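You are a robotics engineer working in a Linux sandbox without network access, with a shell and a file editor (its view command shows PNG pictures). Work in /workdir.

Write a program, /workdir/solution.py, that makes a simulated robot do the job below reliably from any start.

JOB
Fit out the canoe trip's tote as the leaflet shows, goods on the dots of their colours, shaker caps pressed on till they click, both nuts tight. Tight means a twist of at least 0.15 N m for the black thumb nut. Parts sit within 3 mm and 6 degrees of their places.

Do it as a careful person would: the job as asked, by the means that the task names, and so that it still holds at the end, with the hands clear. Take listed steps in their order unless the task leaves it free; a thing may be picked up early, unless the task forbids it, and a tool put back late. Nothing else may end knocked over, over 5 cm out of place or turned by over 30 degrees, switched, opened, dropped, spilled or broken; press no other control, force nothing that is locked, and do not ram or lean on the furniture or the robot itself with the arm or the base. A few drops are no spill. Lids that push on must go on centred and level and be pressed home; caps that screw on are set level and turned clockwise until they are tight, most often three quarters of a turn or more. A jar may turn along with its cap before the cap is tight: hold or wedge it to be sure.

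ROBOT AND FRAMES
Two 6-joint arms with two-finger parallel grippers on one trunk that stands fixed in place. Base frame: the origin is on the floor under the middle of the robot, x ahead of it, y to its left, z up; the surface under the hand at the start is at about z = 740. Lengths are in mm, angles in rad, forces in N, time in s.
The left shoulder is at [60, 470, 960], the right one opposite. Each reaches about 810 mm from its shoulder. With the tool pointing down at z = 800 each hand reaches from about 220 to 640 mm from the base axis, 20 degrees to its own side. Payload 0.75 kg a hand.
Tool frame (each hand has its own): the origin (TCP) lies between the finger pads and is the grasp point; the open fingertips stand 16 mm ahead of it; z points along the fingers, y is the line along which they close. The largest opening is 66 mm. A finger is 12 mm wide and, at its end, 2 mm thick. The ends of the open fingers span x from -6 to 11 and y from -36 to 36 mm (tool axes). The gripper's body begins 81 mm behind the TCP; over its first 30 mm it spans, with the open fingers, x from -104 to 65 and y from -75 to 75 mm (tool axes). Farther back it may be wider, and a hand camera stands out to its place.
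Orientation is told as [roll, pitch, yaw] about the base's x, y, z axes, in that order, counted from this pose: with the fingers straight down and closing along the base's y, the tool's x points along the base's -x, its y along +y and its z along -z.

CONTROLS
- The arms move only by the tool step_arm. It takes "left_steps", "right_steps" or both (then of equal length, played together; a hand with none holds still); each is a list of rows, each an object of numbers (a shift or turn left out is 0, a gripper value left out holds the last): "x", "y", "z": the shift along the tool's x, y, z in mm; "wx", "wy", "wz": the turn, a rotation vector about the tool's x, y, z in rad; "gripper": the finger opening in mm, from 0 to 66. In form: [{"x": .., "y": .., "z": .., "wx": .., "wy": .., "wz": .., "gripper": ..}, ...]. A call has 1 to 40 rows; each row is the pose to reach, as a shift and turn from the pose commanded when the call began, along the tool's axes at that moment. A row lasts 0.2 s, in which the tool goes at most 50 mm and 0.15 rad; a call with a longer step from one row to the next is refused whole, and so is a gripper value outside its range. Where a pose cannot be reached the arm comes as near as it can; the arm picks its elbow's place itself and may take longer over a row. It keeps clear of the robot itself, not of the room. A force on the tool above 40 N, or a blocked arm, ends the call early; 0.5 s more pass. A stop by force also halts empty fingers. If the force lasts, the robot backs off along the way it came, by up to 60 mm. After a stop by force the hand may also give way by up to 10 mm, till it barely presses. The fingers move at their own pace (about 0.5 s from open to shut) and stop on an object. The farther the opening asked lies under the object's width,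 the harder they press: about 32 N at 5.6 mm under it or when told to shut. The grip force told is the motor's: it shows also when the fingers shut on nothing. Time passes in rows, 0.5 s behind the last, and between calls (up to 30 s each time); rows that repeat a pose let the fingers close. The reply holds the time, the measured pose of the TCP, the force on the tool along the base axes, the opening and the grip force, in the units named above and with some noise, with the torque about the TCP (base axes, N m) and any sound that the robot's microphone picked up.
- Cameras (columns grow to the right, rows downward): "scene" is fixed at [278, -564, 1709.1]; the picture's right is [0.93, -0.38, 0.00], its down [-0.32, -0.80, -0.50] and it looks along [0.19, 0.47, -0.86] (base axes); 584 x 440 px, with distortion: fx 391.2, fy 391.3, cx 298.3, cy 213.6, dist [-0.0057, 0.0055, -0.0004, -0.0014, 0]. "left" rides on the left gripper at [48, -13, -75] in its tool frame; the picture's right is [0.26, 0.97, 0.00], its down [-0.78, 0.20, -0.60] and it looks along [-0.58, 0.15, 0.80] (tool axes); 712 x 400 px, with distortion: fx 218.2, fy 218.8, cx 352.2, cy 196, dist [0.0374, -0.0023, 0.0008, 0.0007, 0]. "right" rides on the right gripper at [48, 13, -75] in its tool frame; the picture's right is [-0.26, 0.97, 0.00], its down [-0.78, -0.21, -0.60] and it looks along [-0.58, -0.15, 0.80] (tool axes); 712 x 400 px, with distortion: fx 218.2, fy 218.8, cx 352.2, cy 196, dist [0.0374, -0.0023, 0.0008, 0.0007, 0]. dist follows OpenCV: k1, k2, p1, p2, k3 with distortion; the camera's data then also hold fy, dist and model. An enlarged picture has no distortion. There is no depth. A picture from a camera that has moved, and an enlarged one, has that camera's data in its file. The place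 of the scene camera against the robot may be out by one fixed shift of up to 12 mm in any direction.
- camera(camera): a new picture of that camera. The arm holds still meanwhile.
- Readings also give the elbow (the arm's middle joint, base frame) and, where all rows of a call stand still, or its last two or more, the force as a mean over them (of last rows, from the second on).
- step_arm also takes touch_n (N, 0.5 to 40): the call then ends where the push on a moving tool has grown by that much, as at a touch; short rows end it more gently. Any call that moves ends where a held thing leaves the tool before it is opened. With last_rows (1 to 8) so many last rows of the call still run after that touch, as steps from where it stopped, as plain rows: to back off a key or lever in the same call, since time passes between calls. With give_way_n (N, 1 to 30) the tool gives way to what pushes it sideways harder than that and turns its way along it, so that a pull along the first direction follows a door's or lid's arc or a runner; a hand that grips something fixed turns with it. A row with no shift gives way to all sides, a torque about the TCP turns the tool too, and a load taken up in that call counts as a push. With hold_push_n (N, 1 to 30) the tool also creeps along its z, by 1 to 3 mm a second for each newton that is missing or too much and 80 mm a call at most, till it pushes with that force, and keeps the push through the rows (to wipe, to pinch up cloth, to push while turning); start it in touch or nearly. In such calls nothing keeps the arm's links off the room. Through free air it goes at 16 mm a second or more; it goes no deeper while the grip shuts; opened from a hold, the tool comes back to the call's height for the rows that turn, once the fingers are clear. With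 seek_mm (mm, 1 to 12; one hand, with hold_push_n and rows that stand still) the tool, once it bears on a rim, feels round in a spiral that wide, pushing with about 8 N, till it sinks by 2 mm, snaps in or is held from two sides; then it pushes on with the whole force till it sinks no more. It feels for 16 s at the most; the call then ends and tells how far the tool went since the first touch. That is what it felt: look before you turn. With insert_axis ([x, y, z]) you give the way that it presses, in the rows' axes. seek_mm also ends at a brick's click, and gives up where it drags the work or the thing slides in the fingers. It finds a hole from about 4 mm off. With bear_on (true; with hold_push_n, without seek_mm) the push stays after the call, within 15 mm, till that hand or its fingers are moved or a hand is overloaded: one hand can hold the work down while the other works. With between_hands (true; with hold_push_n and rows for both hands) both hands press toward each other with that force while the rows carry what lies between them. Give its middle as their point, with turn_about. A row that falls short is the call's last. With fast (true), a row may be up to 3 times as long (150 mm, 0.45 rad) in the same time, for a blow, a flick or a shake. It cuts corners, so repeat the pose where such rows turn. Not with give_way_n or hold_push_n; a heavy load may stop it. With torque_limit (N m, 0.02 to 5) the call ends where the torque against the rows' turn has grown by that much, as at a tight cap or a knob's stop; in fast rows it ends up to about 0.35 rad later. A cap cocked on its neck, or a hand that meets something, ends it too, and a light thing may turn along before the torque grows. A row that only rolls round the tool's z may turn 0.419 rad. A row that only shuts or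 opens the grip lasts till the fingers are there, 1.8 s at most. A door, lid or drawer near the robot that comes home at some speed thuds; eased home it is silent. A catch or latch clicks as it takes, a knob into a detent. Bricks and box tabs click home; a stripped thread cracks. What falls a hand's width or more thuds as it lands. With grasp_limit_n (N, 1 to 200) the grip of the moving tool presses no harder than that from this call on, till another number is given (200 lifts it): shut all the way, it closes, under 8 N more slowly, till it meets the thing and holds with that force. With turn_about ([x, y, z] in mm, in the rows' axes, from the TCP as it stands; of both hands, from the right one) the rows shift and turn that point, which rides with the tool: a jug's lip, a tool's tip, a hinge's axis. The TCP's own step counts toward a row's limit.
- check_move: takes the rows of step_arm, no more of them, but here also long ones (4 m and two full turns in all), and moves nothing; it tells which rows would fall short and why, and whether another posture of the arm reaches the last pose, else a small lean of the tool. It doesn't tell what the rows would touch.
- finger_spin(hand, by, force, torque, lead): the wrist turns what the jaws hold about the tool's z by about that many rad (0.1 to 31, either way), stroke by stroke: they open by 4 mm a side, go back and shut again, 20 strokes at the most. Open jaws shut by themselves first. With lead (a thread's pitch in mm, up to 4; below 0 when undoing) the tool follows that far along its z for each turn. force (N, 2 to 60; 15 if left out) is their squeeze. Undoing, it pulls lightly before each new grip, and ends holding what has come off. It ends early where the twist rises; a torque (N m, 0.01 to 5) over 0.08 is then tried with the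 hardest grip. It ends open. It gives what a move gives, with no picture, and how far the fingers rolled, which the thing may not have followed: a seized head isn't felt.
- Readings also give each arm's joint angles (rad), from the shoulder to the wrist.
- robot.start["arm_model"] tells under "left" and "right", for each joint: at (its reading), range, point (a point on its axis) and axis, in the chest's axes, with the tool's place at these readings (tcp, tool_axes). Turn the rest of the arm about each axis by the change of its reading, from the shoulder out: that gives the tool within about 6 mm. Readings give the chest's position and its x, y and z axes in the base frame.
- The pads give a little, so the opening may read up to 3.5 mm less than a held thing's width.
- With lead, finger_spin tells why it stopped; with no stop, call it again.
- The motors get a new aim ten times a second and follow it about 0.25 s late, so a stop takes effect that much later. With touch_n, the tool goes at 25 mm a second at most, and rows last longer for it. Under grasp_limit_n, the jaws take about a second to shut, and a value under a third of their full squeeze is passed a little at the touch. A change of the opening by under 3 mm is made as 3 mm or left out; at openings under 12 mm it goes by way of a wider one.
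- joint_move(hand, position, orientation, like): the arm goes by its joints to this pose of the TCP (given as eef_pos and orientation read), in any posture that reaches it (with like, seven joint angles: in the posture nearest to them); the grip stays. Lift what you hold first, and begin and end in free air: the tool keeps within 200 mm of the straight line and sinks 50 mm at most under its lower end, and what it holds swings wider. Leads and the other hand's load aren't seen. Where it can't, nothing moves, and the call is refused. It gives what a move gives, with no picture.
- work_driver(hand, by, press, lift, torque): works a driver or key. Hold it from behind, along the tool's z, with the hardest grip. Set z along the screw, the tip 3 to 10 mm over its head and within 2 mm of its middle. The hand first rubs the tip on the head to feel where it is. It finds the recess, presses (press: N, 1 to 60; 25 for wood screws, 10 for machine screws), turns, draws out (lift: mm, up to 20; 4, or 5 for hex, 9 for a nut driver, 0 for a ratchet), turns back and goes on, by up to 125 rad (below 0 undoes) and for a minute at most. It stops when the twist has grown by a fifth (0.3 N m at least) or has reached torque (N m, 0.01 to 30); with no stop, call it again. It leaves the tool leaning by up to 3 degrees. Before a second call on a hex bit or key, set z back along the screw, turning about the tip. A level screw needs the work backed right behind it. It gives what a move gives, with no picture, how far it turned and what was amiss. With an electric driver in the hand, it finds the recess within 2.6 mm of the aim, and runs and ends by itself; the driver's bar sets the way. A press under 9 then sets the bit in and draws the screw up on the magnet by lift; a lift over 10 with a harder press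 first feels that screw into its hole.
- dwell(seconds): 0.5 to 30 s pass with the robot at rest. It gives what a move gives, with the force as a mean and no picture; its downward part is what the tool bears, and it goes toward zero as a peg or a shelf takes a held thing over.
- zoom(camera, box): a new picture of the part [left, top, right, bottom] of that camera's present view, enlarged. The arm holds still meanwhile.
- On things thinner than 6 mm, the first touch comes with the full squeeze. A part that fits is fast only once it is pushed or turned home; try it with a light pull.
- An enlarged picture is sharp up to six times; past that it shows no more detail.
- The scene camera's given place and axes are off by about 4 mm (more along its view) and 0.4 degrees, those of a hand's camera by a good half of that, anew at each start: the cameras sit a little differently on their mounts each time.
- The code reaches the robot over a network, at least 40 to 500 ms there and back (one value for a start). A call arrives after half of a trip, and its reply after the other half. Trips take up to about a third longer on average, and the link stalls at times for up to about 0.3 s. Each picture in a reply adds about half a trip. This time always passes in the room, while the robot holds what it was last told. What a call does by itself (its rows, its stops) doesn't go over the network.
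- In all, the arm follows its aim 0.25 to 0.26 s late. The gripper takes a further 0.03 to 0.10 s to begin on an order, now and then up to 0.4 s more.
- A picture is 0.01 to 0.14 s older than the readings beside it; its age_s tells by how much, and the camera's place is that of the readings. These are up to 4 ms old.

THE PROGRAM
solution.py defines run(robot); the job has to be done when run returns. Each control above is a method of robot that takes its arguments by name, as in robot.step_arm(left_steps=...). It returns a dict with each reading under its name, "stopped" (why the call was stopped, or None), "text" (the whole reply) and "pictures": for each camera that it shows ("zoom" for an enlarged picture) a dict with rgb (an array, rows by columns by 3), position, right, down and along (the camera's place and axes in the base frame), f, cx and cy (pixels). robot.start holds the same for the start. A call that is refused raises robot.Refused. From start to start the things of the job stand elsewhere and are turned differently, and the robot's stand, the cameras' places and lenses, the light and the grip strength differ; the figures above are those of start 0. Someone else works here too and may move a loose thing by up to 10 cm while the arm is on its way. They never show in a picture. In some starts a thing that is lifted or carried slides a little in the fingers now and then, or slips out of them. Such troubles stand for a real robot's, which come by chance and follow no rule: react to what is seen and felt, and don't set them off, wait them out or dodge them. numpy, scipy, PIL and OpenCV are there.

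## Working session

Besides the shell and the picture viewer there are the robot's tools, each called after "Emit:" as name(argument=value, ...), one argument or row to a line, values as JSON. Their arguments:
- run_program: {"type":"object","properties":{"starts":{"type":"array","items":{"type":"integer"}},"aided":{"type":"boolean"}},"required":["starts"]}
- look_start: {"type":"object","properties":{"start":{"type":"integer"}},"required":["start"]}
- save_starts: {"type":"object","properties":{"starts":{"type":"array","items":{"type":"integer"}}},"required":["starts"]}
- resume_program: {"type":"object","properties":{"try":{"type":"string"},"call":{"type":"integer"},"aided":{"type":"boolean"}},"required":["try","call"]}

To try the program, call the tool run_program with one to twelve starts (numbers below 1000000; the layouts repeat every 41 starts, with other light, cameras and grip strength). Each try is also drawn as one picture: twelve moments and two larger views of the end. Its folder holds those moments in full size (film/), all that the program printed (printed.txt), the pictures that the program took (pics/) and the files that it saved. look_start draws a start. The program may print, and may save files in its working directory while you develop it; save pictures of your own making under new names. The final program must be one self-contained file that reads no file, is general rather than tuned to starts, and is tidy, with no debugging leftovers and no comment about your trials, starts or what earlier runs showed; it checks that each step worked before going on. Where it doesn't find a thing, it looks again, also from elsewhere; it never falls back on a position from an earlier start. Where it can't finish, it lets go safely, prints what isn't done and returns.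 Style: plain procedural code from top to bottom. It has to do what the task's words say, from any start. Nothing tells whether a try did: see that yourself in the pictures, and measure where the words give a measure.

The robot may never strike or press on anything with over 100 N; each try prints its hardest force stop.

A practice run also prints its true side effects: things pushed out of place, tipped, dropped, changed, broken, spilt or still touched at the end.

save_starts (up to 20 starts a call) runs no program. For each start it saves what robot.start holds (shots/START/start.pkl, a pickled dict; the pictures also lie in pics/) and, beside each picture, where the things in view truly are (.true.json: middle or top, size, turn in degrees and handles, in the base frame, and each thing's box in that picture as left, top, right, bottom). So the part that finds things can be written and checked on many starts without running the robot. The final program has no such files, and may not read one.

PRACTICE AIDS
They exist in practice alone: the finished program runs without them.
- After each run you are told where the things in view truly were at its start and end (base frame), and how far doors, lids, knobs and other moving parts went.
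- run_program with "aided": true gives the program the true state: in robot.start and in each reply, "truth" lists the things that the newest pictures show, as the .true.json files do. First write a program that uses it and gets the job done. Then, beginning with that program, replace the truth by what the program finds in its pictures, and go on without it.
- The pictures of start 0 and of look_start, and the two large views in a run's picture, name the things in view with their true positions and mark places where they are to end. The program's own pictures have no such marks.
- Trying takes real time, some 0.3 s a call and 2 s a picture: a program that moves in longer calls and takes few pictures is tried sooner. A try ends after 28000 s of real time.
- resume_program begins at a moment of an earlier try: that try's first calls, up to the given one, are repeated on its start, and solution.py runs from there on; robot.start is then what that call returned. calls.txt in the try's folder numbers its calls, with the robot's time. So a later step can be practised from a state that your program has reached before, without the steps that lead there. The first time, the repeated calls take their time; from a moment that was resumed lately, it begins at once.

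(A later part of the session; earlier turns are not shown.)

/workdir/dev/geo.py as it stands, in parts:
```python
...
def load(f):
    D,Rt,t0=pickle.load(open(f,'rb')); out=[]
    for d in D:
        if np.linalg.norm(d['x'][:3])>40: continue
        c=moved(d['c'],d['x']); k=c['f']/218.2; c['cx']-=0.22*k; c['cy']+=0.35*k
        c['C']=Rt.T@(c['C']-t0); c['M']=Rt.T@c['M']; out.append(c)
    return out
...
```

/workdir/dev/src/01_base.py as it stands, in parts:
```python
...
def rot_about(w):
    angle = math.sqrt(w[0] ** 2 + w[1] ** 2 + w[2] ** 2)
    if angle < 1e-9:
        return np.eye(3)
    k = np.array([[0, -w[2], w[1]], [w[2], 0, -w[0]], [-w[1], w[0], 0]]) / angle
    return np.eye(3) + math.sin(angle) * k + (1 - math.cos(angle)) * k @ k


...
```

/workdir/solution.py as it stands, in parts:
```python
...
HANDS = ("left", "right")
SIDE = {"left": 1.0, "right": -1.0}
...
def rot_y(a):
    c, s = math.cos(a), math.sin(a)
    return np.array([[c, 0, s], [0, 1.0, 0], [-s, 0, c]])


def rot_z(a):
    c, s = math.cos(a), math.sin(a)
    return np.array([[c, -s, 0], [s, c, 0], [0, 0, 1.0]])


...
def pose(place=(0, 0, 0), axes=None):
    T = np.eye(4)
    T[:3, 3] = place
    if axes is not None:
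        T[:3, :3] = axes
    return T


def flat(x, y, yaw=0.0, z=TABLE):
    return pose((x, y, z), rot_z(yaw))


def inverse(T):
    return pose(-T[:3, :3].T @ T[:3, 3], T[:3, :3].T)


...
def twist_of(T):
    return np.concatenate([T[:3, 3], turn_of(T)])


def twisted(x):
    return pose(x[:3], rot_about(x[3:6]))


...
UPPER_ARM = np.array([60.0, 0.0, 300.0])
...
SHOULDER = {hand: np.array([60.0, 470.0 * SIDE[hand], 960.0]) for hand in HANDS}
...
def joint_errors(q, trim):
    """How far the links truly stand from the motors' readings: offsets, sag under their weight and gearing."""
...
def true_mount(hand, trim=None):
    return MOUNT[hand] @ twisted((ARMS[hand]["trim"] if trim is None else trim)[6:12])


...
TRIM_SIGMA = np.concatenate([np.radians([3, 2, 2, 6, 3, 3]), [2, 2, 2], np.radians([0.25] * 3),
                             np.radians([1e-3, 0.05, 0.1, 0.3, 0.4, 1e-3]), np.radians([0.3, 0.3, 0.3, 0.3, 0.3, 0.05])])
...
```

```bash
cd /workdir/dev; cat src/05_calib.py u1.py build.sh; cat ../runs/010_start1/dbg.txt; cat ../runs/010_start6/dbg.txt
```

```text
# ---------------------------------------------------------------- finding the tote and calibrating the arms

TRIM_SIGMA = np.concatenate([np.radians([3, 2, 2, 6, 3, 3]), [2, 2, 2], np.radians([0.25] * 3),
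                             np.radians([1e-3, 0.05, 0.1, 0.3, 0.4, 1e-3]), np.radians([0.3, 0.3, 0.3, 0.3, 0.3, 0.05])])


def disc(inner, outer, cell):
    steps = cell * np.arange(-int(outer / cell), int(outer / cell) + 1)
    radius = np.hypot(*np.meshgrid(steps, steps))
    kernel = ((radius >= inner) & (radius <= outer)).astype(np.float32)
    return kernel / kernel.sum()


def find_dots(view, around, radius, yaws):
    """Look for the pattern of coloured dots; returns which dots were seen, and their places on the tote's floor."""
    cell, pad = 2.0, 60
    size = int(2 * radius / cell) + 2 * pad
    corner = np.array(around[:2]) - cell * size / 2
    image, seen = plan_view(view, TABLE + FLOOR, corner, (size, size), cell)
    image = np.log(image ** 2 / 255 + 12)
    inside, outside = (cv2.filter2D(image, -1, disc(a, b, cell)) for a, b in ((0, 11), (21, 27)))
    uneven = np.sqrt(np.maximum(0, cv2.filter2D(image ** 2, -1, disc(0, 13, cell)) - cv2.filter2D(image, -1, disc(0, 13, cell)) ** 2).sum(2))
    tint, whole = inside - outside, cv2.filter2D(seen.astype(np.float32), -1, disc(0, 22, cell)) > 0.97
    likeness = []
    for wanted in DOT_TINTS:
        size_of, share = np.linalg.norm(wanted), tint @ wanted / (wanted @ wanted)
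        astray = np.linalg.norm(tint - share[..., None] * wanted, axis=2) / size_of
        likeness.append((whole * np.exp(-(astray / 0.4) ** 2 - (np.log(np.maximum(share, 1e-3)) / 0.6) ** 2
                                        - (uneven / (0.3 * size_of)) ** 2)).astype(np.float32))
    near = [cv2.dilate(like, np.ones((7, 7))) for like in likeness]
    best = (0.0,)
    for yaw in yaws:
        for scale in (0.93, 1.0, 1.07):
            steps = np.rint(scale * DOTS @ rot_z(yaw).T / cell).astype(int)[:, :2]
            total = sum(like[pad + j:size - pad + j, pad + i:size - pad + i] for like, (i, j) in zip(near, steps))
            row, column = np.unravel_index(total.argmax(), total.shape)
            best = max(best, (total[row, column], steps + (pad + column, pad + row)), key=lambda entry: entry[0])
    which, places = [], []
    for index, (i, j) in enumerate(best[1] if best[0] > 2 else ()):
        patch = likeness[index][j - 5:j + 6, i - 5:i + 6]
        if patch.size == 121 and patch.max() > 0.25:
            weights = np.maximum(patch - 0.6 * patch.max(), 0)
            middle = np.array([weights.sum(0), weights.sum(1)]) @ np.arange(-5, 6) / weights.sum()
            which.append(index)
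            places.append([*(corner + cell * (middle + (i, j))), TABLE + FLOOR])
    dbg('    dots', best[0], which)  #DBG
    return which, np.array(places)


def laid_on(model, places):
    """The level pose that lays the model points on the places."""
    a, b = model - model.mean(0), places - places.mean(0)
    yaw = math.atan2((a[:, 0] * b[:, 1] - a[:, 1] * b[:, 0]).sum(), (a[:, :2] * b[:, :2]).sum())
    return flat(*(places.mean(0) - rot_z(yaw) @ model.mean(0))[:2], yaw)


def sight_of_tote(view, around, radius, yaws, doubt):
    """Where the camera stands in the tote's frame, from the dots and then the edges; None if it isn't plain to see."""
    which, places = find_dots(view, around, radius, yaws)
    if len(which) < 5:
        return None
    tote = {"kind": "tote", "pose": laid_on(DOTS[which], places)}
    pixels, dots, first = project(view, places), apply(tote["pose"], DOTS[which]), view["pose"]
    scale = np.array([40, 40, 10, 0.1, 0.1, 0.1]) * doubt
    frame = pose(first[:3, 3])

    def misfit(x):
        trial = dict(view, pose=frame @ twisted(x * scale) @ inverse(frame) @ first)
        return np.concatenate([(project(trial, dots) - pixels).ravel() / (view["f"] / 250), x])

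    view = dict(view, pose=frame @ twisted(least_squares(misfit, np.zeros(6), loss="soft_l1").x * scale) @ inverse(frame) @ first)
    for shift, turn in ((2.0, 2.0), (1.0, 0.5)):
        entry = loose(tote, shift, turn)
        (share, count), = fit([view], [tote], [entry], reach=12)
    dbg('    sight', share, count, entry['spread'][:3], np.degrees(entry['spread'][3:]))  #DBG
    if share < 0.45 or count < 150:
        return None
    return {"hand": view["hand"], "q": view["q"], "tote": inverse(view["pose"]) @ tote["pose"], "weight": entry["weight"]}


def calibrate(sights):
    """Fit both arms' errors and the tote's place to all sights of the tote; returns the tote's pose."""
    def camera(sight, trim):
        return true_tool(sight["hand"], sight["q"], trim) @ true_mount(sight["hand"], trim)

    roots = []
    for sight in sights:
        spread = np.linalg.inv(sight["weight"] + 1e-6 * np.eye(6)) + np.diag([0.2, 0.2, 0.2, 6e-4, 6e-4, 6e-4]) ** 2
        roots.append(np.linalg.cholesky(np.linalg.inv(spread)).T)

    def misfits(x):
        trims = {"left": x[3:27] * TRIM_SIGMA, "right": x[27:] * TRIM_SIGMA}
        seat = inverse(flat(*x[:3]))
        return [root @ twist_of(seat @ camera(sight, trims[sight["hand"]]) @ sight["tote"]) for sight, root in zip(sights, roots)]

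    seen = camera(sights[0], ARMS[sights[0]["hand"]]["trim"]) @ sights[0]["tote"]
    first = np.concatenate([seen[:2, 3], [yaw_of(seen)]] + [ARMS[hand]["trim"] / TRIM_SIGMA for hand in HANDS])
    x = least_squares(lambda x: np.concatenate(misfits(x) + [x[3:]]), first, loss="soft_l1", f_scale=3.0, x_scale="jac", max_nfev=25).x
    ARMS["left"]["trim"], ARMS["right"]["trim"] = x[3:27] * TRIM_SIGMA, x[27:] * TRIM_SIGMA
    dbg('  calib', len(sights), x[:2], math.degrees(x[2]), np.array([np.linalg.norm(m) for m in misfits(x)]).round(1))  #DBG
    return flat(*x[:3])


def lookout(hand, point, eye, yaw):
    """The tool pose whose camera stands at eye and has the point in the clear part of its picture."""
    sight = (np.asarray(point, float) - eye) / np.linalg.norm(np.asarray(point, float) - eye)
    axes = pointing_down(yaw)
    clear = axes @ np.array([-math.sin(0.17), 0.0, math.cos(0.17)])
    turn = np.cross(clear, sight)
    axes = rot_about(turn / (np.linalg.norm(turn) + 1e-9) * math.acos(min(1.0, clear @ sight))) @ axes
    return pose(eye - axes @ MOUNT[hand][:3, 3], axes)


def calibration_stands(hand, tote, count):
    """Joint angles that differ as much as they can and from which the hand sees the dots."""
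    rng = np.random.default_rng(2)
    dots, stands = apply(tote["pose"], DOTS), []
    for _ in range(2500):
        eye = apply(tote["pose"], (rng.uniform(-330, 330), rng.uniform(-190, 190), rng.uniform(290, 430)))
        T = lookout(hand, dots.mean(0) + rng.normal(size=3) * (40, 40, 0), eye, rng.uniform(-math.pi, math.pi))
        q = joints_for(hand, T, 0.15)
        if q is None or T[2, 3] < TABLE + STUD + 65 or T[0, 3] > tote["pose"][0, 3] + 60 or T[2, 2] > -0.7:
            continue
        view = wide_view(hand, T)
        rim = np.vstack([dots + 20 * heading(a) for a in (0, 1.57, 3.14, 4.71)])
        seen = in_frame(view, project(view, rim), 15) & ~hidden(rim, eye, solids_of(fingers(T, OPEN) + [tote], -0.3))
        if seen.reshape(4, 8).all(0).sum() >= 7:
            stands.append(q)
        if len(stands) > 90:
            break
    chosen = [ARMS[hand]["q"]]
    for _ in range(min(count, len(stands))):
        chosen.append(max(stands, key=lambda q: min(np.linalg.norm((q - c) * (2, 2, 1.2, 2, 1.5, 0.5)) for c in chosen)))
    return sorted(chosen[1:], key=lambda q: q[5] * np.sign(-ARMS[hand]["q"][5] + 1e-6))


def park(hand):
    """Draw the hand back to its own side, high above everything."""
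    sweep(hand, [joints_for(hand, pose((290, 430 * SIDE[hand], 1090), pointing_down(0.0)))], 40.0)


def find_tote_and_calibrate():
    sights, tote = [], None
    for hand in HANDS:
        park(hand)
    for hand in HANDS:
        for x, y, yaw in ((470, 30, 0.0), (560, 30, 0.0), (400, 30, 0.0), (480, 30, 3.0), (480, 150, 0.0), (480, -100, 0.0)):
            if tote is not None:
                x, y = (np.array((x, y)) - (470, 30)) / 2 + tote["pose"][:2, 3]
            eye = np.array([min(x - 110, 400), y * 0.6 + 130 * SIDE[hand], 1130])
            q = joints_for(hand, lookout(hand, (x, y, TABLE), eye, -yaw * SIDE[hand]))
            if q is None:
                continue
            sweep(hand, [q], 40.0)
            view = snap(hand, [(x + a, y + b, TABLE) for a in (-150, 150) for b in (-230, 230)])
            sight = sight_of_tote(view, (x, y), 220, np.radians(np.arange(0, 360, 4)), 1.0)
            if sight:
                break
        else:
            raise Trouble("the tote isn't to be found")
        sights.append(sight)
        tote = {"kind": "tote", "name": "tote", "pose": calibrate(sights)}
        for number, q in enumerate(calibration_stands(hand, tote, STATE.get('ncal', 9))):
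            sweep(hand, [q], 40.0)
            view = snap(hand, apply(tote["pose"], [(a, b, c) for a in (-140, 140) for b in (-74, 74) for c in (0, WALL)]))
            sight = sight_of_tote(view, tote["pose"][:3, 3], 50, yaw_of(tote["pose"]) + np.radians([-8, -4, 0, 4, 8]), 0.5)
            if sight:
                sights.append(sight)
                if number < 2:
                    tote["pose"] = calibrate(sights)
        tote["pose"] = calibrate(sights)
        park(hand)
    LOG.append(('sights', sights))  #DBG
    THINGS.append(tote)
    return tote


def run(robot):
    wake(robot); STATE['ncal']=20
    try:
        t0=time.process_time(); tote=find_tote_and_calibrate(); dbg('cpu',time.process_time()-t0)
        for h in HANDS: dbg(h,np.degrees(ARMS[h]['trim'][:6]),ARMS[h]['trim'][6:9],np.degrees(ARMS[h]['trim'][9:]),ARMS[h]['bias'][:3],ARMS[h]['bias'][3:]*1e3)
    finally:
        pickle.dump(LOG,open('log.pkl','wb'))
#!/bin/bash
# build.sh [test.py]  -> debug build with the given run();   build.sh final -> stripped
cd /workdir/dev
if [ "$1" = final ]; then cat src/*.py | grep -v '#DBG$' > ../solution.py
else cat src/*.py $1 > ../solution.py; fi
python3 -m py_compile ../solution.py && wc -l ../solution.py
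[4 8s]     dots 4.550000190734863 [0, 1, 2, 4, 5, 6, 7]
[4 8s]     sight 0.9100000262260437 947 [0.09, 0.1, 0.19] [0.09, 0.06, 0.03]
[4 8s]   calib 1 [460.02, -0.32] 87.08 [0.0]
[6 12s]     dots 4.059999942779541 [0, 1, 2, 5, 6, 7]
[6 12s]     sight 0.9300000071525574 739 [0.07, 0.1, 0.18] [0.1, 0.11, 0.04]
[6 12s]   calib 2 [466.97, 3.51] 88.56 [0.3, 0.3]
[8 14s]     dots 4.429999828338623 [0, 1, 2, 4, 5, 6]
[8 14s]     sight 0.9399999976158142 829 [0.11, 0.12, 0.19] [0.09, 0.05, 0.03]
[8 14s]   calib 3 [466.35, 1.84] 87.95 [0.3, 1.0, 0.4]
[10 16s]     dots 3.4800000190734863 [0, 1, 2, 4, 5, 6]
[10 16s]     sight 0.9300000071525574 734 [0.12, 0.1, 0.22] [0.1, 0.07, 0.03]
[12 18s]     dots 3.2699999809265137 [0, 1, 2, 5, 6]
[12 18s]     sight 0.9399999976158142 744 [0.07, 0.08, 0.17] [0.12, 0.09, 0.03]
[14 20s]     dots 4.269999980926514 [0, 1, 2, 4, 5, 6, 7]
[14 20s]     sight 0.9300000071525574 750 [0.06, 0.09, 0.16] [0.11, 0.14, 0.04]
[16 22s]     dots 4.519999980926514 [1, 2, 4, 5, 6, 7]
[16 22s]     sight 0.949999988079071 821 [0.05, 0.1, 0.16] [0.08, 0.1, 0.04]
[18 25s]     dots 4.230000019073486 [0, 1, 2, 3, 4, 5, 6]
[18 25s]     sight 0.8999999761581421 828 [0.12, 0.07, 0.18] [0.08, 0.06, 0.03]
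[20 28s]     dots 5.079999923706055 [1, 2, 3, 4, 5, 6, 7]
[20 28s]     sight 0.949999988079071 830 [0.11, 0.13, 0.23] [0.09, 0.05, 0.03]
[22 30s]     dots 4.429999828338623 [0, 1, 2, 4, 5, 6, 7]
[22 30s]     sight 0.9200000166893005 872 [0.1, 0.05, 0.15] [0.06, 0.06, 0.02]
[24 33s]     dots 4.349999904632568 [0, 1, 2, 4, 5, 6, 7]
[24 33s]     sight 0.8999999761581421 1205 [0.04, 0.05, 0.09] [0.06, 0.05, 0.02]
[26 35s]     dots 4.099999904632568 [0, 1, 2, 3, 4, 5, 6]
[26 35s]     sight 0.8799999952316284 970 [0.12, 0.06, 0.19] [0.05, 0.06, 0.02]
[28 39s]     dots 4.28000020980835 [1, 2, 4, 5, 6, 7]
[28 39s]     sight 0.9300000071525574 844 [0.08, 0.11, 0.19] [0.1, 0.09, 0.04]
[30 41s]     dots 4.199999809265137 [1, 2, 4, 5, 6, 7]
[30 41s]     sight 0.9100000262260437 880 [0.11, 0.08, 0.19] [0.08, 0.06, 0.03]
[32 44s]     dots 3.1500000953674316 [0, 2, 4, 5, 6]
[32 44s]     sight 0.9200000166893005 887 [0.06, 0.07, 0.14] [0.09, 0.07, 0.02]
[34 47s]     dots 4.5 [0, 1, 2, 4, 5, 6]
[34 47s]     sight 0.9100000262260437 1084 [0.05, 0.09, 0.14] [0.06, 0.06, 0.03]
[36 50s]     dots 4.090000152587891 [0, 1, 2, 4, 5, 6, 7]
[36 50s]     sight 0.8999999761581421 1080 [0.1, 0.07, 0.16] [0.07, 0.06, 0.02]
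[38 52s]     dots 4.239999771118164 [0, 1, 2, 4, 5, 6, 7]
[38 52s]     sight 0.8999999761581421 1415 [0.04, 0.04, 0.1] [0.05, 0.05, 0.01]
[40 54s]     dots 4.519999980926514 [0, 1, 2, 4, 5, 6, 7]
[40 54s]     sight 0.8999999761581421 1176 [0.05, 0.05, 0.11] [0.07, 0.04, 0.02]
[42 57s]     dots 4.199999809265137 [0, 1, 2, 4, 5, 6]
[42 57s]     sight 0.8999999761581421 940 [0.05, 0.09, 0.14] [0.08, 0.08, 0.04]
[44 60s]     dots 5.329999923706055 [0, 1, 2, 3, 4, 5, 6, 7]
[44 60s]     sight 0.8899999856948853 1212 [0.09, 0.1, 0.17] [0.06, 0.04, 0.02]
[44 60s]   calib 21 [464.53, 2.83] 87.88 [2.3, 1.6, 1.7, 3.1, 3.0, 1.0, 2.4, 1.4, 2.3, 1.7, 2.6, 2.1, 1.7, 2.5, 3.3, 2.3, 4.3, 2.8, 2.6, 2.9, 2.4]
[48 70s]     dots 3.9700000286102295 [0, 1, 2, 4, 5, 6, 7]
[48 70s]     sight 0.9200000166893005 938 [0.09, 0.09, 0.19] [0.07, 0.07, 0.03]
[48 70s]   calib 22 [465.5, 3.67] 88.0 [2.3, 1.6, 1.7, 3.1, 3.0, 1.0, 2.4, 1.4, 2.4, 1.7, 2.6, 2.1, 1.7, 2.5, 3.3, 2.3, 4.3, 2.8, 2.6, 2.9, 2.4, 0.1]
[50 77s]     dots 2.7200000286102295 [2, 4, 5, 6, 7]
[50 77s]     sight 0.9300000071525574 990 [0.07, 0.05, 0.12] [0.06, 0.05, 0.02]
[50 77s]   calib 23 [463.67, 2.12] 87.77 [2.3, 1.6, 1.7, 3.1, 2.9, 1.0, 2.4, 1.4, 2.3, 1.6, 2.6, 2.1, 1.7, 2.5, 3.3, 2.3, 4.3, 2.8, 2.6, 2.9, 2.4, 1.1, 0.7]
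[52 80s]     dots 2.069999933242798 [4, 5, 6]
[54 81s]     dots 1.3700000047683716 []
[56 83s]     dots 4.96999979019165 [0, 1, 2, 4, 5, 6, 7]
[56 83s]     sight 0.9399999976158142 845 [0.05, 0.13, 0.19] [0.09, 0.11, 0.05]
[58 85s]     dots 4.0 [0, 1, 2, 4, 5, 6, 7]
[58 85s]     sight 0.9300000071525574 767 [0.07, 0.09, 0.18] [0.09, 0.11, 0.04]
[60 87s]     dots 5.289999961853027 [0, 1, 2, 4, 5, 6, 7]
[60 87s]     sight 0.9300000071525574 810 [0.15, 0.12, 0.24] [0.08, 0.07, 0.03]
[62 90s]     dots 2.549999952316284 [4, 5, 6, 7]
[64 91s]     dots 3.1700000762939453 [2, 4, 5, 6, 7]
[64 91s]     sight 0.9300000071525574 878 [0.08, 0.06, 0.14] [0.08, 0.05, 0.02]
[66 93s]     dots 4.53000020980835 [0, 1, 2, 4, 5, 6, 7]
[66 93s]     sight 0.8999999761581421 892 [0.14, 0.1, 0.22] [0.07, 0.07, 0.03]
[68 95s]     dots 3.4800000190734863 [2, 4, 5, 6, 7]
[68 95s]     sight 0.9200000166893005 1162 [0.07, 0.05, 0.14] [0.05, 0.05, 0.02]
[70 98s]     dots 4.449999809265137 [0, 1, 2, 4, 5, 6, 7]
[70 98s]     sight 0.8999999761581421 938 [0.05, 0.09, 0.16] [0.08, 0.06, 0.03]
[72 100s]     dots 5.28000020980835 [0, 1, 2, 4, 5, 6, 7]
[72 100s]     sight 0.949999988079071 848 [0.09, 0.13, 0.22] [0.09, 0.06, 0.03]
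[74 103s]     dots 5.409999847412109 [0, 1, 2, 4, 5, 6, 7]
[74 103s]     sight 0.9100000262260437 870 [0.14, 0.14, 0.25] [0.08, 0.06, 0.03]
[76 105s]     dots 4.010000228881836 [1, 2, 4, 5, 6, 7]
[76 105s]     sight 0.9200000166893005 1315 [0.05, 0.06, 0.1] [0.05, 0.03, 0.02]
[78 107s]     dots 5.199999809265137 [0, 1, 2, 4, 5, 6, 7]
[78 107s]     sight 0.9200000166893005 1404 [0.03, 0.06, 0.08] [0.04, 0.05, 0.03]
[80 109s]     dots 3.190000057220459 [1, 2, 5, 6, 7]
[80 109s]     sight 0.8899999856948853 1108 [0.07, 0.05, 0.18] [0.06, 0.08, 0.02]
[82 111s]     dots 2.069999933242798 [4, 5, 6, 7]
[84 112s]     dots 3.3499999046325684 [1, 2, 5, 6, 7]
[84 112s]     sight 0.9200000166893005 1056 [0.11, 0.06, 0.18] [0.05, 0.05, 0.02]
[86 115s]     dots 4.059999942779541 [1, 2, 4, 5, 6, 7]
[86 115s]     sight 0.9100000262260437 1305 [0.04, 0.06, 0.1] [0.05, 0.06, 0.03]
[88 117s]     dots 2.3299999237060547 [2, 4, 5, 6, 7]
[88 117s]     sight 0.8799999952316284 1237 [0.09, 0.05, 0.13] [0.05, 0.04, 0.02]
[88 117s]   calib 38 [461.51, 1.76] 87.51 [2.3, 1.7, 2.1, 3.0, 2.8, 1.3, 2.0, 1.8, 1.8, 1.6, 2.8, 2.1, 2.2, 2.9, 4.1, 2.3, 5.2, 3.1, 3.4, 2.7, 2.7, 1.5, 3.2, 1.5, 2.6, 2.2, 2.2, 2.0, 2.3, 2.0, 2.0, 2.2, 2.2, 1.3, 2.6, 3.2, 2.7, 3.4]
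[90 125s] cpu 9.65
[90 125s] left [0.26, -0.39, 0.28, 0.56, -0.83, 0.66] [0.89, 1.13, 5.23] [0.0, -0.0, -0.0, 0.0, -0.05, 0.02, -0.14, -0.07, 0.0, 0.09, 0.34, -0.07, -0.24, -0.06, 0.0] [0.97, 0.07, -0.53] [-1.69, 0.75, 1.04]
[90 125s] right [-1.31, -0.72, 0.66, 2.88, 0.41, 4.24] [-1.86, -0.42, -0.49] [0.0, -0.0, 0.0, -0.0, 0.0, -0.05, 0.07, -0.16, -0.0, 0.1, 0.15, 0.06, 0.07, -0.02, -0.01] [0.58, -0.58, -0.75] [-1.25, 0.94, 1.01]
[4 8s]     dots 3.7899999618530273 [0, 1, 2, 4, 5, 6]
[4 8s]     sight 0.7900000214576721 736 [0.14, 0.25, 0.33] [0.1, 0.12, 0.07]
[4 8s]   calib 1 [607.46, 85.02] 107.94 [0.1]
[6 14s]     dots 4.760000228881836 [0, 1, 2, 5, 6, 7]
[6 14s]     sight 0.9200000166893005 822 [0.07, 0.07, 0.14] [0.11, 0.07, 0.03]
[6 14s]   calib 2 [607.53, 84.2] 107.25 [2.4, 2.1]
[8 16s]     dots 4.519999980926514 [0, 1, 2, 5, 6, 7]
[8 16s]     sight 0.9300000071525574 778 [0.07, 0.07, 0.17] [0.1, 0.1, 0.03]
[8 16s]   calib 3 [608.06, 83.15] 107.01 [2.9, 1.9, 0.9]
[10 18s]     dots 4.559999942779541 [0, 1, 2, 4, 5, 6, 7]
[10 18s]     sight 0.8999999761581421 815 [0.07, 0.15, 0.23] [0.09, 0.08, 0.05]
[12 21s]     dots 4.670000076293945 [0, 1, 2, 4, 5, 6]
[12 21s]     sight 0.9300000071525574 754 [0.12, 0.12, 0.21] [0.1, 0.08, 0.03]
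[14 24s]     dots 4.150000095367432 [1, 2, 4, 5, 6, 7]
[14 24s]     sight 0.8899999856948853 825 [0.06, 0.13, 0.21] [0.09, 0.1, 0.05]
[16 27s]     dots 5.309999942779541 [0, 1, 2, 3, 4, 5, 6, 7]
[16 27s]     sight 0.9200000166893005 871 [0.11, 0.07, 0.2] [0.09, 0.08, 0.03]
[18 29s]     dots 4.679999828338623 [0, 1, 2, 4, 5, 6]
[18 29s]     sight 0.9300000071525574 690 [0.17, 0.14, 0.26] [0.09, 0.08, 0.03]
[20 32s]     dots 4.889999866485596 [1, 2, 4, 5, 6, 7]
[20 32s]     sight 0.8999999761581421 958 [0.11, 0.12, 0.21] [0.07, 0.06, 0.03]
[22 34s]     dots 4.659999847412109 [1, 2, 4, 5, 6, 7]
[22 34s]     sight 0.9100000262260437 1019 [0.06, 0.04, 0.11] [0.06, 0.05, 0.02]
[24 37s]     dots 4.71999979019165 [0, 1, 2, 4, 5, 6, 7]
[24 37s]     sight 0.8899999856948853 1211 [0.04, 0.07, 0.1] [0.05, 0.04, 0.03]
[26 39s]     dots 5.019999980926514 [0, 1, 2, 4, 5, 6, 7]
[26 39s]     sight 0.8600000143051147 1298 [0.07, 0.06, 0.12] [0.05, 0.04, 0.02]
[28 43s]     dots 4.730000019073486 [0, 1, 2, 4, 5, 6]
[28 43s]     sight 0.8999999761581421 907 [0.11, 0.08, 0.18] [0.09, 0.06, 0.03]
[30 46s]     dots 4.400000095367432 [0, 1, 4, 5, 6, 7]
[30 46s]     sight 0.8899999856948853 860 [0.11, 0.1, 0.17] [0.09, 0.06, 0.03]
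[32 48s]     dots 4.619999885559082 [0, 1, 2, 4, 5, 6]
[32 48s]     sight 0.8999999761581421 922 [0.1, 0.05, 0.14] [0.04, 0.05, 0.03]
[34 51s]     dots 4.539999961853027 [0, 1, 2, 4, 5, 6, 7]
[34 51s]     sight 0.9100000262260437 1300 [0.02, 0.05, 0.08] [0.04, 0.06, 0.02]
[36 53s]     dots 5.199999809265137 [0, 1, 2, 4, 5, 6, 7]
[36 53s]     sight 0.8500000238418579 1322 [0.08, 0.07, 0.13] [0.05, 0.03, 0.02]
[38 56s]     dots 4.46999979019165 [0, 1, 2, 4, 5, 6]
[38 56s]     sight 0.8899999856948853 1095 [0.05, 0.04, 0.12] [0.06, 0.05, 0.02]
[40 58s]     dots 4.96999979019165 [0, 1, 2, 4, 5, 6, 7]
[40 58s]     sight 0.8899999856948853 1181 [0.03, 0.04, 0.09] [0.05, 0.06, 0.02]
[42 60s]     dots 4.849999904632568 [0, 1, 2, 4, 5, 6, 7]
[42 60s]     sight 0.8999999761581421 1038 [0.06, 0.08, 0.13] [0.07, 0.05, 0.03]
[44 64s]     dots 5.019999980926514 [0, 1, 2, 4, 5, 6, 7]
[44 64s]     sight 0.8700000047683716 1230 [0.08, 0.05, 0.12] [0.05, 0.04, 0.02]
[44 64s]   calib 21 [607.68, 82.19] 106.81 [4.7, 3.5, 2.2, 2.7, 3.2, 4.6, 3.3, 3.5, 4.6, 6.3, 7.3, 5.9, 4.3, 4.7, 6.9, 6.9, 5.4, 4.0, 4.4, 4.4, 7.5]
[48 74s]     dots 3.9100000858306885 [0, 1, 2, 4, 5, 6, 7]
[48 74s]     sight 0.8799999952316284 872 [0.09, 0.16, 0.2] [0.07, 0.08, 0.05]
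[48 74s]   calib 22 [604.3, 77.48] 106.32 [4.7, 3.5, 2.2, 2.7, 3.2, 4.6, 3.3, 3.5, 4.6, 6.3, 7.3, 5.9, 4.3, 4.7, 6.9, 6.9, 5.4, 4.0, 4.4, 4.4, 7.5, 0.1]
[50 80s]     dots 4.369999885559082 [0, 1, 2, 4, 5, 6, 7]
[50 80s]     sight 0.8899999856948853 1170 [0.06, 0.07, 0.12] [0.06, 0.03, 0.02]
[50 80s]   calib 23 [599.64, 71.15] 105.64 [4.7, 3.5, 2.2, 2.7, 3.1, 4.6, 3.2, 3.5, 4.6, 6.3, 7.4, 6.0, 4.3, 4.8, 7.0, 6.8, 5.4, 4.0, 4.3, 4.4, 7.5, 2.4, 1.0]
[52 83s]     dots 4.849999904632568 [0, 1, 2, 4, 5, 6, 7]
[52 83s]     sight 0.8999999761581421 1005 [0.05, 0.08, 0.13] [0.06, 0.05, 0.03]
[52 83s]   calib 24 [600.29, 71.99] 105.74 [4.7, 3.5, 2.2, 2.7, 3.1, 4.6, 3.3, 3.5, 4.6, 6.3, 7.4, 5.9, 4.3, 4.7, 6.9, 6.9, 5.4, 4.0, 4.4, 4.4, 7.5, 3.5, 1.2, 1.2]
[54 86s]     dots 4.539999961853027 [1, 2, 4, 5, 6, 7]
[54 86s]     sight 0.8999999761581421 894 [0.06, 0.11, 0.16] [0.08, 0.06, 0.04]
[56 88s]     dots 4.909999847412109 [0, 1, 2, 4, 5, 6, 7]
[56 88s]     sight 0.9200000166893005 901 [0.06, 0.1, 0.16] [0.08, 0.1, 0.04]
[58 90s]     dots 4.210000038146973 [0, 1, 2, 4, 5, 6, 7]
[58 90s]     sight 0.8799999952316284 1013 [0.11, 0.09, 0.18] [0.07, 0.05, 0.02]
[60 93s]     dots 4.75 [0, 1, 2, 4, 5, 6, 7]
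[60 93s]     sight 0.9399999976158142 791 [0.09, 0.11, 0.2] [0.09, 0.09, 0.04]
[62 94s]     dots 4.869999885559082 [0, 1, 2, 4, 5, 6, 7]
[62 94s]     sight 0.8999999761581421 776 [0.07, 0.14, 0.22] [0.09, 0.1, 0.05]
[64 97s]     dots 5.070000171661377 [0, 1, 2, 4, 5, 6, 7]
[64 97s]     sight 0.9200000166893005 817 [0.14, 0.12, 0.22] [0.08, 0.06, 0.03]
[66 100s]     dots 5.239999771118164 [0, 1, 2, 4, 5, 6, 7]
[66 100s]     sight 0.9200000166893005 791 [0.15, 0.15, 0.25] [0.08, 0.06, 0.03]
[69 108s]     dots 4.539999961853027 [0, 1, 2, 5, 6, 7]
[69 108s]     sight 0.9200000166893005 851 [0.09, 0.12, 0.21] [0.07, 0.09, 0.03]
[71 109s]     dots 5.070000171661377 [0, 1, 2, 4, 5, 6, 7]
[71 109s]     sight 0.8999999761581421 794 [0.15, 0.15, 0.27] [0.1, 0.07, 0.03]
[73 111s]     dots 4.340000152587891 [0, 1, 2, 4, 5, 6, 7]
[73 111s]     sight 0.9200000166893005 901 [0.08, 0.1, 0.19] [0.09, 0.07, 0.03]
[75 113s]     dots 4.690000057220459 [0, 1, 2, 4, 5, 6, 7]
[75 113s]     sight 0.8899999856948853 1053 [0.07, 0.09, 0.18] [0.06, 0.08, 0.02]
[77 115s]     dots 3.9000000953674316 [1, 2, 4, 5, 6, 7]
[77 115s]     sight 0.8799999952316284 1106 [0.05, 0.08, 0.13] [0.06, 0.05, 0.03]
[79 117s]     dots 5.03000020980835 [0, 1, 2, 4, 5, 6, 7]
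[79 117s]     sight 0.8999999761581421 1111 [0.07, 0.1, 0.17] [0.06, 0.05, 0.03]
[79 117s]   calib 37 [600.6, 72.94] 105.78 [4.7, 3.5, 2.2, 2.5, 2.8, 4.7, 3.1, 3.2, 4.6, 6.3, 7.7, 6.2, 4.4, 5.1, 7.1, 6.6, 5.3, 4.3, 4.2, 4.2, 7.7, 5.9, 2.9, 2.0, 2.5, 2.0, 2.3, 2.1, 3.0, 2.3, 4.8, 3.0, 3.3, 2.9, 2.8, 4.6, 2.2]
[81 125s] cpu 9.8
[81 125s] left [0.99, 0.05, -0.36, -0.17, -2.6, -1.56] [-1.64, 2.38, -0.16] [-0.0, 0.0, -0.0, 0.0, -0.07, -0.0, -0.04, 0.28, -0.0, -0.05, 0.41, -0.03, -0.15, 0.07, 0.02] [-0.89, 0.81, -0.52] [0.0, 1.02, -1.18]
[81 125s] right [-1.46, -0.32, 0.21, 1.4, 1.25, 4.99] [-3.79, 0.87, 1.44] [-0.0, 0.0, -0.0, -0.0, 0.02, 0.06, 0.06, -0.34, 0.0, 0.03, -0.15, -0.02, -0.0, -0.06, -0.01] [0.0, 0.97, -0.86] [0.01, 1.18, 0.27]
```

```bash
cd /workdir/dev; cat > cal1.py <<'EOF'
import sys,pickle,numpy as np
sys.path.insert(0,'/workdir')
import solution as S
from solution import *
def fkx(hand,q,p):
    # generic: per-joint 6-dof perturbation before each joint
    way=-SIDE[hand]
    T=pose(SHOULDER[hand])@twisted(p[0])
    T=T@pose(axes=rot_z(way*q[0]))@twisted(p[1])
    T=T@pose(axes=rot_y(q[1]))@pose(UPPER_ARM)@twisted(p[2])
    T=T@pose(axes=rot_y(q[2]))@pose((0,0,300))@twisted(p[3])
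    T=T@pose(axes=rot_z(way*q[3]))@twisted(p[4])
    T=T@pose(axes=rot_y(q[4]))@twisted(p[5])
    T=T@pose(axes=rot_z(way*q[5]))@pose((0,0,200))
    return T
for run,truth in (('010_start1',(462,4,88)),('010_start6',(596,81,106))):
    L=pickle.load(open(f'/workdir/runs/{run}/log.pkl','rb'))
    sights=[e for e in L if e[0]=='sights'][0][1]
    tr=[e[3] for e in L if e[0]=='view' and e[3]]
    for t in tr[0]:
        if 'tote' in str(t.get('name')): print(t)
    for hand in HANDS:
        ss=[s for s in sights if s['hand']==hand]
        roots=[np.linalg.cholesky(np.linalg.inv(np.linalg.inv(s['weight']+1e-6*np.eye(6))+np.diag([.1,.1,.1,3e-4,3e-4,3e-4])**2)).T for s in ss]
        def go(name,sig,geo=0,harm=0,gear=None,free_tote=True):
            sig=sig.copy()
            n=24
            def unpack(x):
                tote=flat(truth[0]+x[0]*10,truth[1]+x[1]*10,np.radians(truth[2]+x[2]*2))
                return tote,x[3:27]*sig,x[27:63].reshape(6,6)*geo*np.array([1,1,1,.003,.003,.003]),x[63:].reshape(2,6)*harm
            def raw(x):
                tote,trim,p,h=unpack(x)
                out=[]
                for s in ss:
                    q=s['q']+joint_errors(s['q'],trim)+h[0]*np.sin(s['q']*HN)+h[1]*np.cos(s['q']*HN)
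                    out.append(twist_of(inverse(tote)@fkx(hand,q,p)@true_mount(hand,trim)@s['tote']))
                return np.array(out)
            f=lambda x:np.r_[np.concatenate([r@e for r,e in zip(roots,raw(x))]),x]
            r=least_squares(f,np.zeros(75),x_scale='jac',max_nfev=15)
            e=raw(r.x); tote,trim,p,h=unpack(r.x)
            print(run,hand,name,'chi',round(2*r.cost),'n',6*len(ss),'rms',np.sqrt((e[:,:3]**2).mean(0)).round(2),np.degrees(np.sqrt((e[:,3:]**2).mean(0))).round(3),'tote',(r.x[:3]*(10,10,2)).round(1),'mount',trim[6:9].round(1),np.degrees(trim[9:12]).round(2))
            if geo: print(np.c_[p[:,:3],np.degrees(p[:,3:])].round(2))
            if harm: print(np.degrees(h).round(2))
        HN=1
        s0=TRIM_SIGMA.copy(); s0[9:12]=np.radians(0.25)
        go('base',s0)
        go('geo',s0,geo=1)
        for HN in (2,3,):
            go('harm%d'%HN,s0,harm=0.005)
EOF
time python3 cal1.py
```

```text
{'name': 'plywood tote', 'centre': [462.0, 4.0, 828.0], 'size': [307.0, 147.0, 176.0], 'yaw': 88.0, 'tilt': 0, 'foot_top_z': [740.0, 916.0]}
010_start1 left base chi 305 n 126 rms [0.23 0.2  0.27] [0.095 0.092 0.036] tote [ 2.1 -1.6 -0.2] mount [0.8 1.3 4.9] [ 0.  0. -0.]
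010_start1 left geo chi 293 n 126 rms [0.24 0.19 0.27] [0.094 0.09  0.033] tote [ 1.3 -0.5 -0.2] mount [0.9 1.8 4.2] [-0.  0.  0.]
[[-0.01  0.01  0.15  0.   -0.    0.  ]
 [-0.65  0.09  0.15 -0.    0.    0.  ]
 [-0.11  0.09 -0.59  0.    0.    0.  ]
 [-0.28  0.09 -0.5  -0.    0.    0.  ]
 [ 0.38  0.01 -0.5  -0.    0.   -0.  ]
 [-0.23  0.01  0.56  0.    0.    0.  ]]
010_start1 left harm2 chi 249 n 126 rms [0.2  0.18 0.26] [0.091 0.09  0.028] tote [ 2.  -1.5 -0.2] mount [0.9 1.4 4.7] [-0.  0.  0.]
[[ 0.09 -0.13  0.01  0.01 -0.05 -0.02]
 [-0.16 -0.04 -0.    0.01 -0.05 -0.04]]
010_start1 left harm3 chi 246 n 126 rms [0.2  0.17 0.26] [0.096 0.092 0.033] tote [ 2.2 -1.7 -0.2] mount [0.9 1.4 4.6] [0. 0. 0.]
[[-0.03 -0.06 -0.    0.01 -0.02  0.01]
 [-0.1  -0.01 -0.01 -0.01  0.01 -0.04]]
010_start1 right base chi 175 n 102 rms [0.16 0.21 0.22] [0.065 0.076 0.035] tote [-2.   0.3 -0.3] mount [-1.8 -0.3 -0.8] [-0. -0. -0.]
010_start1 right geo chi 144 n 102 rms [0.14 0.18 0.22] [0.059 0.077 0.037] tote [-3.5 -1.5 -0.3] mount [-1.8 -0.2 -0.9] [ 0. -0.  0.]
[[ 0.04  0.01 -0.11  0.    0.   -0.  ]
 [-0.57 -0.05 -0.11  0.   -0.   -0.  ]
 [-0.11 -0.05 -0.32 -0.    0.    0.  ]
 [ 0.66 -0.05 -0.56  0.   -0.    0.  ]
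 [-1.35 -0.03 -0.56 -0.    0.    0.  ]
 [ 0.83 -0.03 -0.14  0.    0.    0.  ]]
010_start1 right harm2 chi 124 n 102 rms [0.13 0.17 0.17] [0.067 0.075 0.033] tote [-2.   0.4 -0.3] mount [-1.8 -0.3 -0.7] [ 0. -0. -0.]
[[ 0.04  0.03  0.06 -0.16  0.27  0.03]
 [ 0.09  0.08  0.11 -0.02  0.15  0.01]]
010_start1 right harm3 chi 123 n 102 rms [0.13 0.17 0.16] [0.069 0.076 0.034] tote [-2.   0.4 -0.3] mount [-1.8 -0.3 -0.7] [ 0. -0.  0.]
[[ 0.08  0.01  0.06 -0.08  0.11  0.02]
 [ 0.03  0.04 -0.02 -0.01 -0.09  0.  ]]
{'name': 'plywood tote', 'centre': [596.0, 81.0, 828.0], 'size': [307.0, 147.0, 176.0], 'yaw': 106.0, 'tilt': 0, 'foot_top_z': [740.0, 916.0]}
010_start6 left base chi 974 n 126 rms [0.26 0.29 0.34] [0.202 0.188 0.071] tote [ 7.4 -5.   0.2] mount [-1.6  2.5 -0.3] [ 0. -0. -0.]
010_start6 left geo chi 796 n 126 rms [0.24 0.29 0.32] [0.186 0.171 0.066] tote [ 9.1 -5.9  0.1] mount [-1.6  1.6  0.9] [-0. -0.  0.]
[[-0.09  0.06  0.08 -0.    0.    0.  ]
 [ 0.95  0.17  0.08 -0.   -0.    0.  ]
 [ 0.2   0.17  0.8  -0.   -0.    0.  ]
 [-1.63  0.17  0.06 -0.   -0.   -0.  ]
 [-0.67  0.57  0.06  0.   -0.    0.  ]
 [ 0.65  0.57 -0.06  0.    0.    0.  ]]
010_start6 left harm2 chi 883 n 126 rms [0.28 0.26 0.32] [0.202 0.186 0.072] tote [ 7.3 -5.   0.2] mount [-1.6  2.4 -0.3] [-0.  0. -0.]
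[[-0.02 -0.14 -0.04  0.06  0.08  0.03]
 [ 0.21 -0.31 -0.06  0.    0.18  0.02]]
010_start6 left harm3 chi 881 n 126 rms [0.28 0.27 0.32] [0.2   0.187 0.065] tote [ 7.2 -5.   0.2] mount [-1.6  2.4 -0.2] [0. 0. 0.]
[[ 0.05 -0.09 -0.03 -0.    0.09 -0.01]
 [ 0.15 -0.17  0.    0.01  0.01  0.02]]
010_start6 right base chi 328 n 96 rms [0.27 0.14 0.21] [0.143 0.14  0.071] tote [-1.2 -1.4  0.4] mount [-3.7  0.9  1.3] [-0. -0.  0.]
010_start6 right geo chi 274 n 96 rms [0.25 0.17 0.24] [0.131 0.136 0.071] tote [-1.2 -1.5  0.4] mount [-3.7  0.3  1.9] [-0. -0. -0.]
[[ 0.01  0.01  0.35  0.   -0.    0.  ]
 [ 0.79 -0.4   0.35 -0.   -0.    0.  ]
 [ 0.11 -0.4   0.59  0.   -0.   -0.  ]
 [ 0.14 -0.4  -0.13  0.    0.   -0.  ]
 [-1.63  0.09 -0.13 -0.   -0.    0.  ]
 [ 2.25  0.09  0.33  0.    0.    0.  ]]
010_start6 right harm2 chi 309 n 96 rms [0.25 0.15 0.19] [0.147 0.14  0.066] tote [-1.4 -1.4  0.4] mount [-3.7  0.9  1.2] [-0. -0.  0.]
[[ 0.13 -0.2  -0.13  0.13  0.09 -0.01]
 [ 0.06  0.14  0.1  -0.04 -0.1   0.02]]
010_start6 right harm3 chi 302 n 96 rms [0.25 0.16 0.18] [0.151 0.138 0.07 ] tote [-1.3 -1.3  0.4] mount [-3.7  0.8  1.3] [-0.  0.  0.]
[[ 0.09 -0.08  0.04  0.07 -0.07 -0.03]
 [ 0.    0.16  0.07 -0.06 -0.06 -0.03]]
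real	0m30.673s
user	0m52.258s
sys	0m0.072s
```

```bash
cd /workdir/dev; sed -i 's/if angle < 1e-9:/if angle < 1e-15:/' src/01_base.py; ./build.sh u1.py; time python3 cal1.py
```

```text
851 ../solution.py
{'name': 'plywood tote', 'centre': [462.0, 4.0, 828.0], 'size': [307.0, 147.0, 176.0], 'yaw': 88.0, 'tilt': 0, 'foot_top_z': [740.0, 916.0]}
010_start1 left base chi 244 n 126 rms [0.2  0.18 0.26] [0.071 0.087 0.035] tote [ 2.3 -1.6 -0.3] mount [0.3 1.1 4.6] [-0.05  0.07  0.04]
010_start1 left geo chi 146 n 126 rms [0.17 0.16 0.2 ] [0.066 0.053 0.029] tote [ 1.5 -0.6 -0.3] mount [0.4 1.5 4.1] [-0.06  0.07  0.04]
[[-0.02  0.01  0.27 -0.21  0.15 -0.  ]
 [-0.02  0.03  0.27  0.01  0.    0.  ]
 [-0.08  0.03 -0.47  0.01 -0.   -0.01]
 [-0.23  0.03 -0.77 -0.01  0.03 -0.  ]
 [ 0.11 -0.41 -0.77  0.05 -0.   -0.  ]
 [ 0.17 -0.41  0.59 -0.06 -0.   -0.  ]]
010_start1 left harm2 chi 195 n 126 rms [0.18 0.16 0.26] [0.067 0.086 0.029] tote [ 2.2 -1.6 -0.3] mount [0.4 1.2 4.5] [-0.05  0.07  0.04]
[[ 0.09 -0.03  0.02  0.03 -0.   -0.02]
 [-0.14 -0.06  0.02 -0.   -0.02 -0.04]]
010_start1 left harm3 chi 199 n 126 rms [0.18 0.15 0.26] [0.074 0.088 0.032] tote [ 2.3 -1.7 -0.3] mount [0.4 1.3 4.4] [-0.04  0.07  0.04]
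[[-0.02 -0.02  0.01  0.01 -0.01  0.01]
 [-0.09 -0.03 -0.01 -0.01 -0.   -0.03]]
010_start1 right base chi 148 n 102 rms [0.16 0.22 0.21] [0.049 0.053 0.024] tote [-1.8  0.4 -0.3] mount [-1.5 -0.4 -1.1] [-0.05 -0.07  0.01]
010_start1 right geo chi 98 n 102 rms [0.15 0.14 0.2 ] [0.04  0.044 0.02 ] tote [-2.9 -1.  -0.2] mount [-1.4 -0.6 -1. ] [-0.05 -0.07  0.01]
[[ 0.03  0.01 -0.02  0.17 -0.23 -0.  ]
 [-0.3   0.   -0.02  0.09 -0.   -0.  ]
 [-0.1   0.   -0.35 -0.01  0.    0.06]
 [ 0.44  0.   -0.38  0.02 -0.06  0.  ]
 [-1.02 -0.14 -0.38 -0.04  0.    0.  ]
 [ 0.48 -0.14 -0.12  0.05  0.    0.01]]
010_start1 right harm2 chi 102 n 102 rms [0.13 0.17 0.17] [0.051 0.053 0.023] tote [-1.7  0.5 -0.2] mount [-1.4 -0.4 -1.1] [-0.04 -0.07  0.01]
[[ 0.03  0.04  0.08 -0.14  0.29  0.03]
 [ 0.11  0.06  0.1  -0.03  0.18  0.  ]]
010_start1 right harm3 chi 96 n 102 rms [0.13 0.16 0.16] [0.052 0.052 0.022] tote [-1.7  0.5 -0.2] mount [-1.4 -0.4 -1.2] [-0.05 -0.07  0.01]
[[ 0.08  0.01  0.05 -0.08  0.12  0.02]
 [ 0.04  0.04 -0.03 -0.02 -0.09  0.  ]]
{'name': 'plywood tote', 'centre': [596.0, 81.0, 828.0], 'size': [307.0, 147.0, 176.0], 'yaw': 106.0, 'tilt': 0, 'foot_top_z': [740.0, 916.0]}
010_start6 left base chi 377 n 126 rms [0.23 0.19 0.29] [0.104 0.101 0.032] tote [ 7.7 -5.3  0.2] mount [-0.4  1.4 -0.9] [-0.19 -0.16 -0.1 ]
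010_start6 left geo chi 134 n 126 rms [0.18 0.12 0.22] [0.055 0.066 0.016] tote [ 5.5 -3.6  0.1] mount [-0.3  1.7 -0.9] [-0.16 -0.16 -0.1 ]
[[-0.05  0.04 -0.18 -0.07  0.41 -0.  ]
 [-0.69 -0.21 -0.18  0.04 -0.   -0.  ]
 [-0.11 -0.21 -0.67  0.01 -0.    0.01]
 [-0.26 -0.21 -0.5   0.08  0.04  0.  ]
 [-0.35 -0.03 -0.5  -0.06 -0.01  0.  ]
 [ 0.31 -0.03 -0.44  0.03 -0.01  0.01]]
010_start6 left harm2 chi 332 n 126 rms [0.23 0.17 0.27] [0.104 0.095 0.027] tote [ 7.7 -5.3  0.2] mount [-0.3  1.5 -1. ] [-0.19 -0.17 -0.1 ]
[[-0.07 -0.23 -0.04 -0.09  0.17 -0.02]
 [ 0.28 -0.08 -0.04  0.02  0.2   0.01]]
010_start6 left harm3 chi 320 n 126 rms [0.23 0.17 0.26] [0.105 0.091 0.03 ] tote [ 7.8 -5.4  0.2] mount [-0.3  1.5 -1.1] [-0.19 -0.17 -0.11]
[[ 0.05 -0.16  0.01 -0.06  0.13 -0.01]
 [ 0.2   0.05 -0.02  0.03 -0.04 -0.  ]]
010_start6 right base chi 157 n 96 rms [0.21 0.15 0.21] [0.056 0.074 0.027] tote [-1.3 -0.9  0.2] mount [-5.3  1.5  1.4] [0.09 0.13 0.23]
010_start6 right geo chi 75 n 96 rms [0.12 0.12 0.15] [0.05  0.052 0.011] tote [-1.7 -1.5  0.2] mount [-5.3  1.1  1.9] [0.08 0.12 0.22]
[[ 0.02  0.01 -0.12  0.19  0.14 -0.  ]
 [ 0.42  0.37 -0.12  0.16 -0.   -0.  ]
 [ 0.    0.37  0.15 -0.02  0.   -0.07]
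 [ 0.04  0.37  0.06 -0.12 -0.    0.  ]
 [-0.65  0.21  0.06  0.03  0.    0.  ]
 [ 0.88  0.21  0.2   0.16  0.    0.02]]
010_start6 right harm2 chi 132 n 96 rms [0.19 0.15 0.21] [0.058 0.074 0.024] tote [-1.4 -1.   0.2] mount [-5.3  1.7  1.1] [0.08 0.13 0.23]
[[-0.02 -0.04 -0.14  0.22  0.1  -0.01]
 [ 0.07  0.02  0.07  0.   -0.14  0.02]]
010_start6 right harm3 chi 130 n 96 rms [0.19 0.15 0.2 ] [0.063 0.074 0.027] tote [-1.4 -1.   0.2] mount [-5.3  1.6  1.2] [0.09 0.13 0.23]
[[ 0.03 -0.02  0.02  0.12 -0.08 -0.  ]
 [ 0.08  0.04  0.08 -0.04 -0.08 -0.02]]
real	0m34.609s
user	0m56.266s
sys	0m0.036s
```

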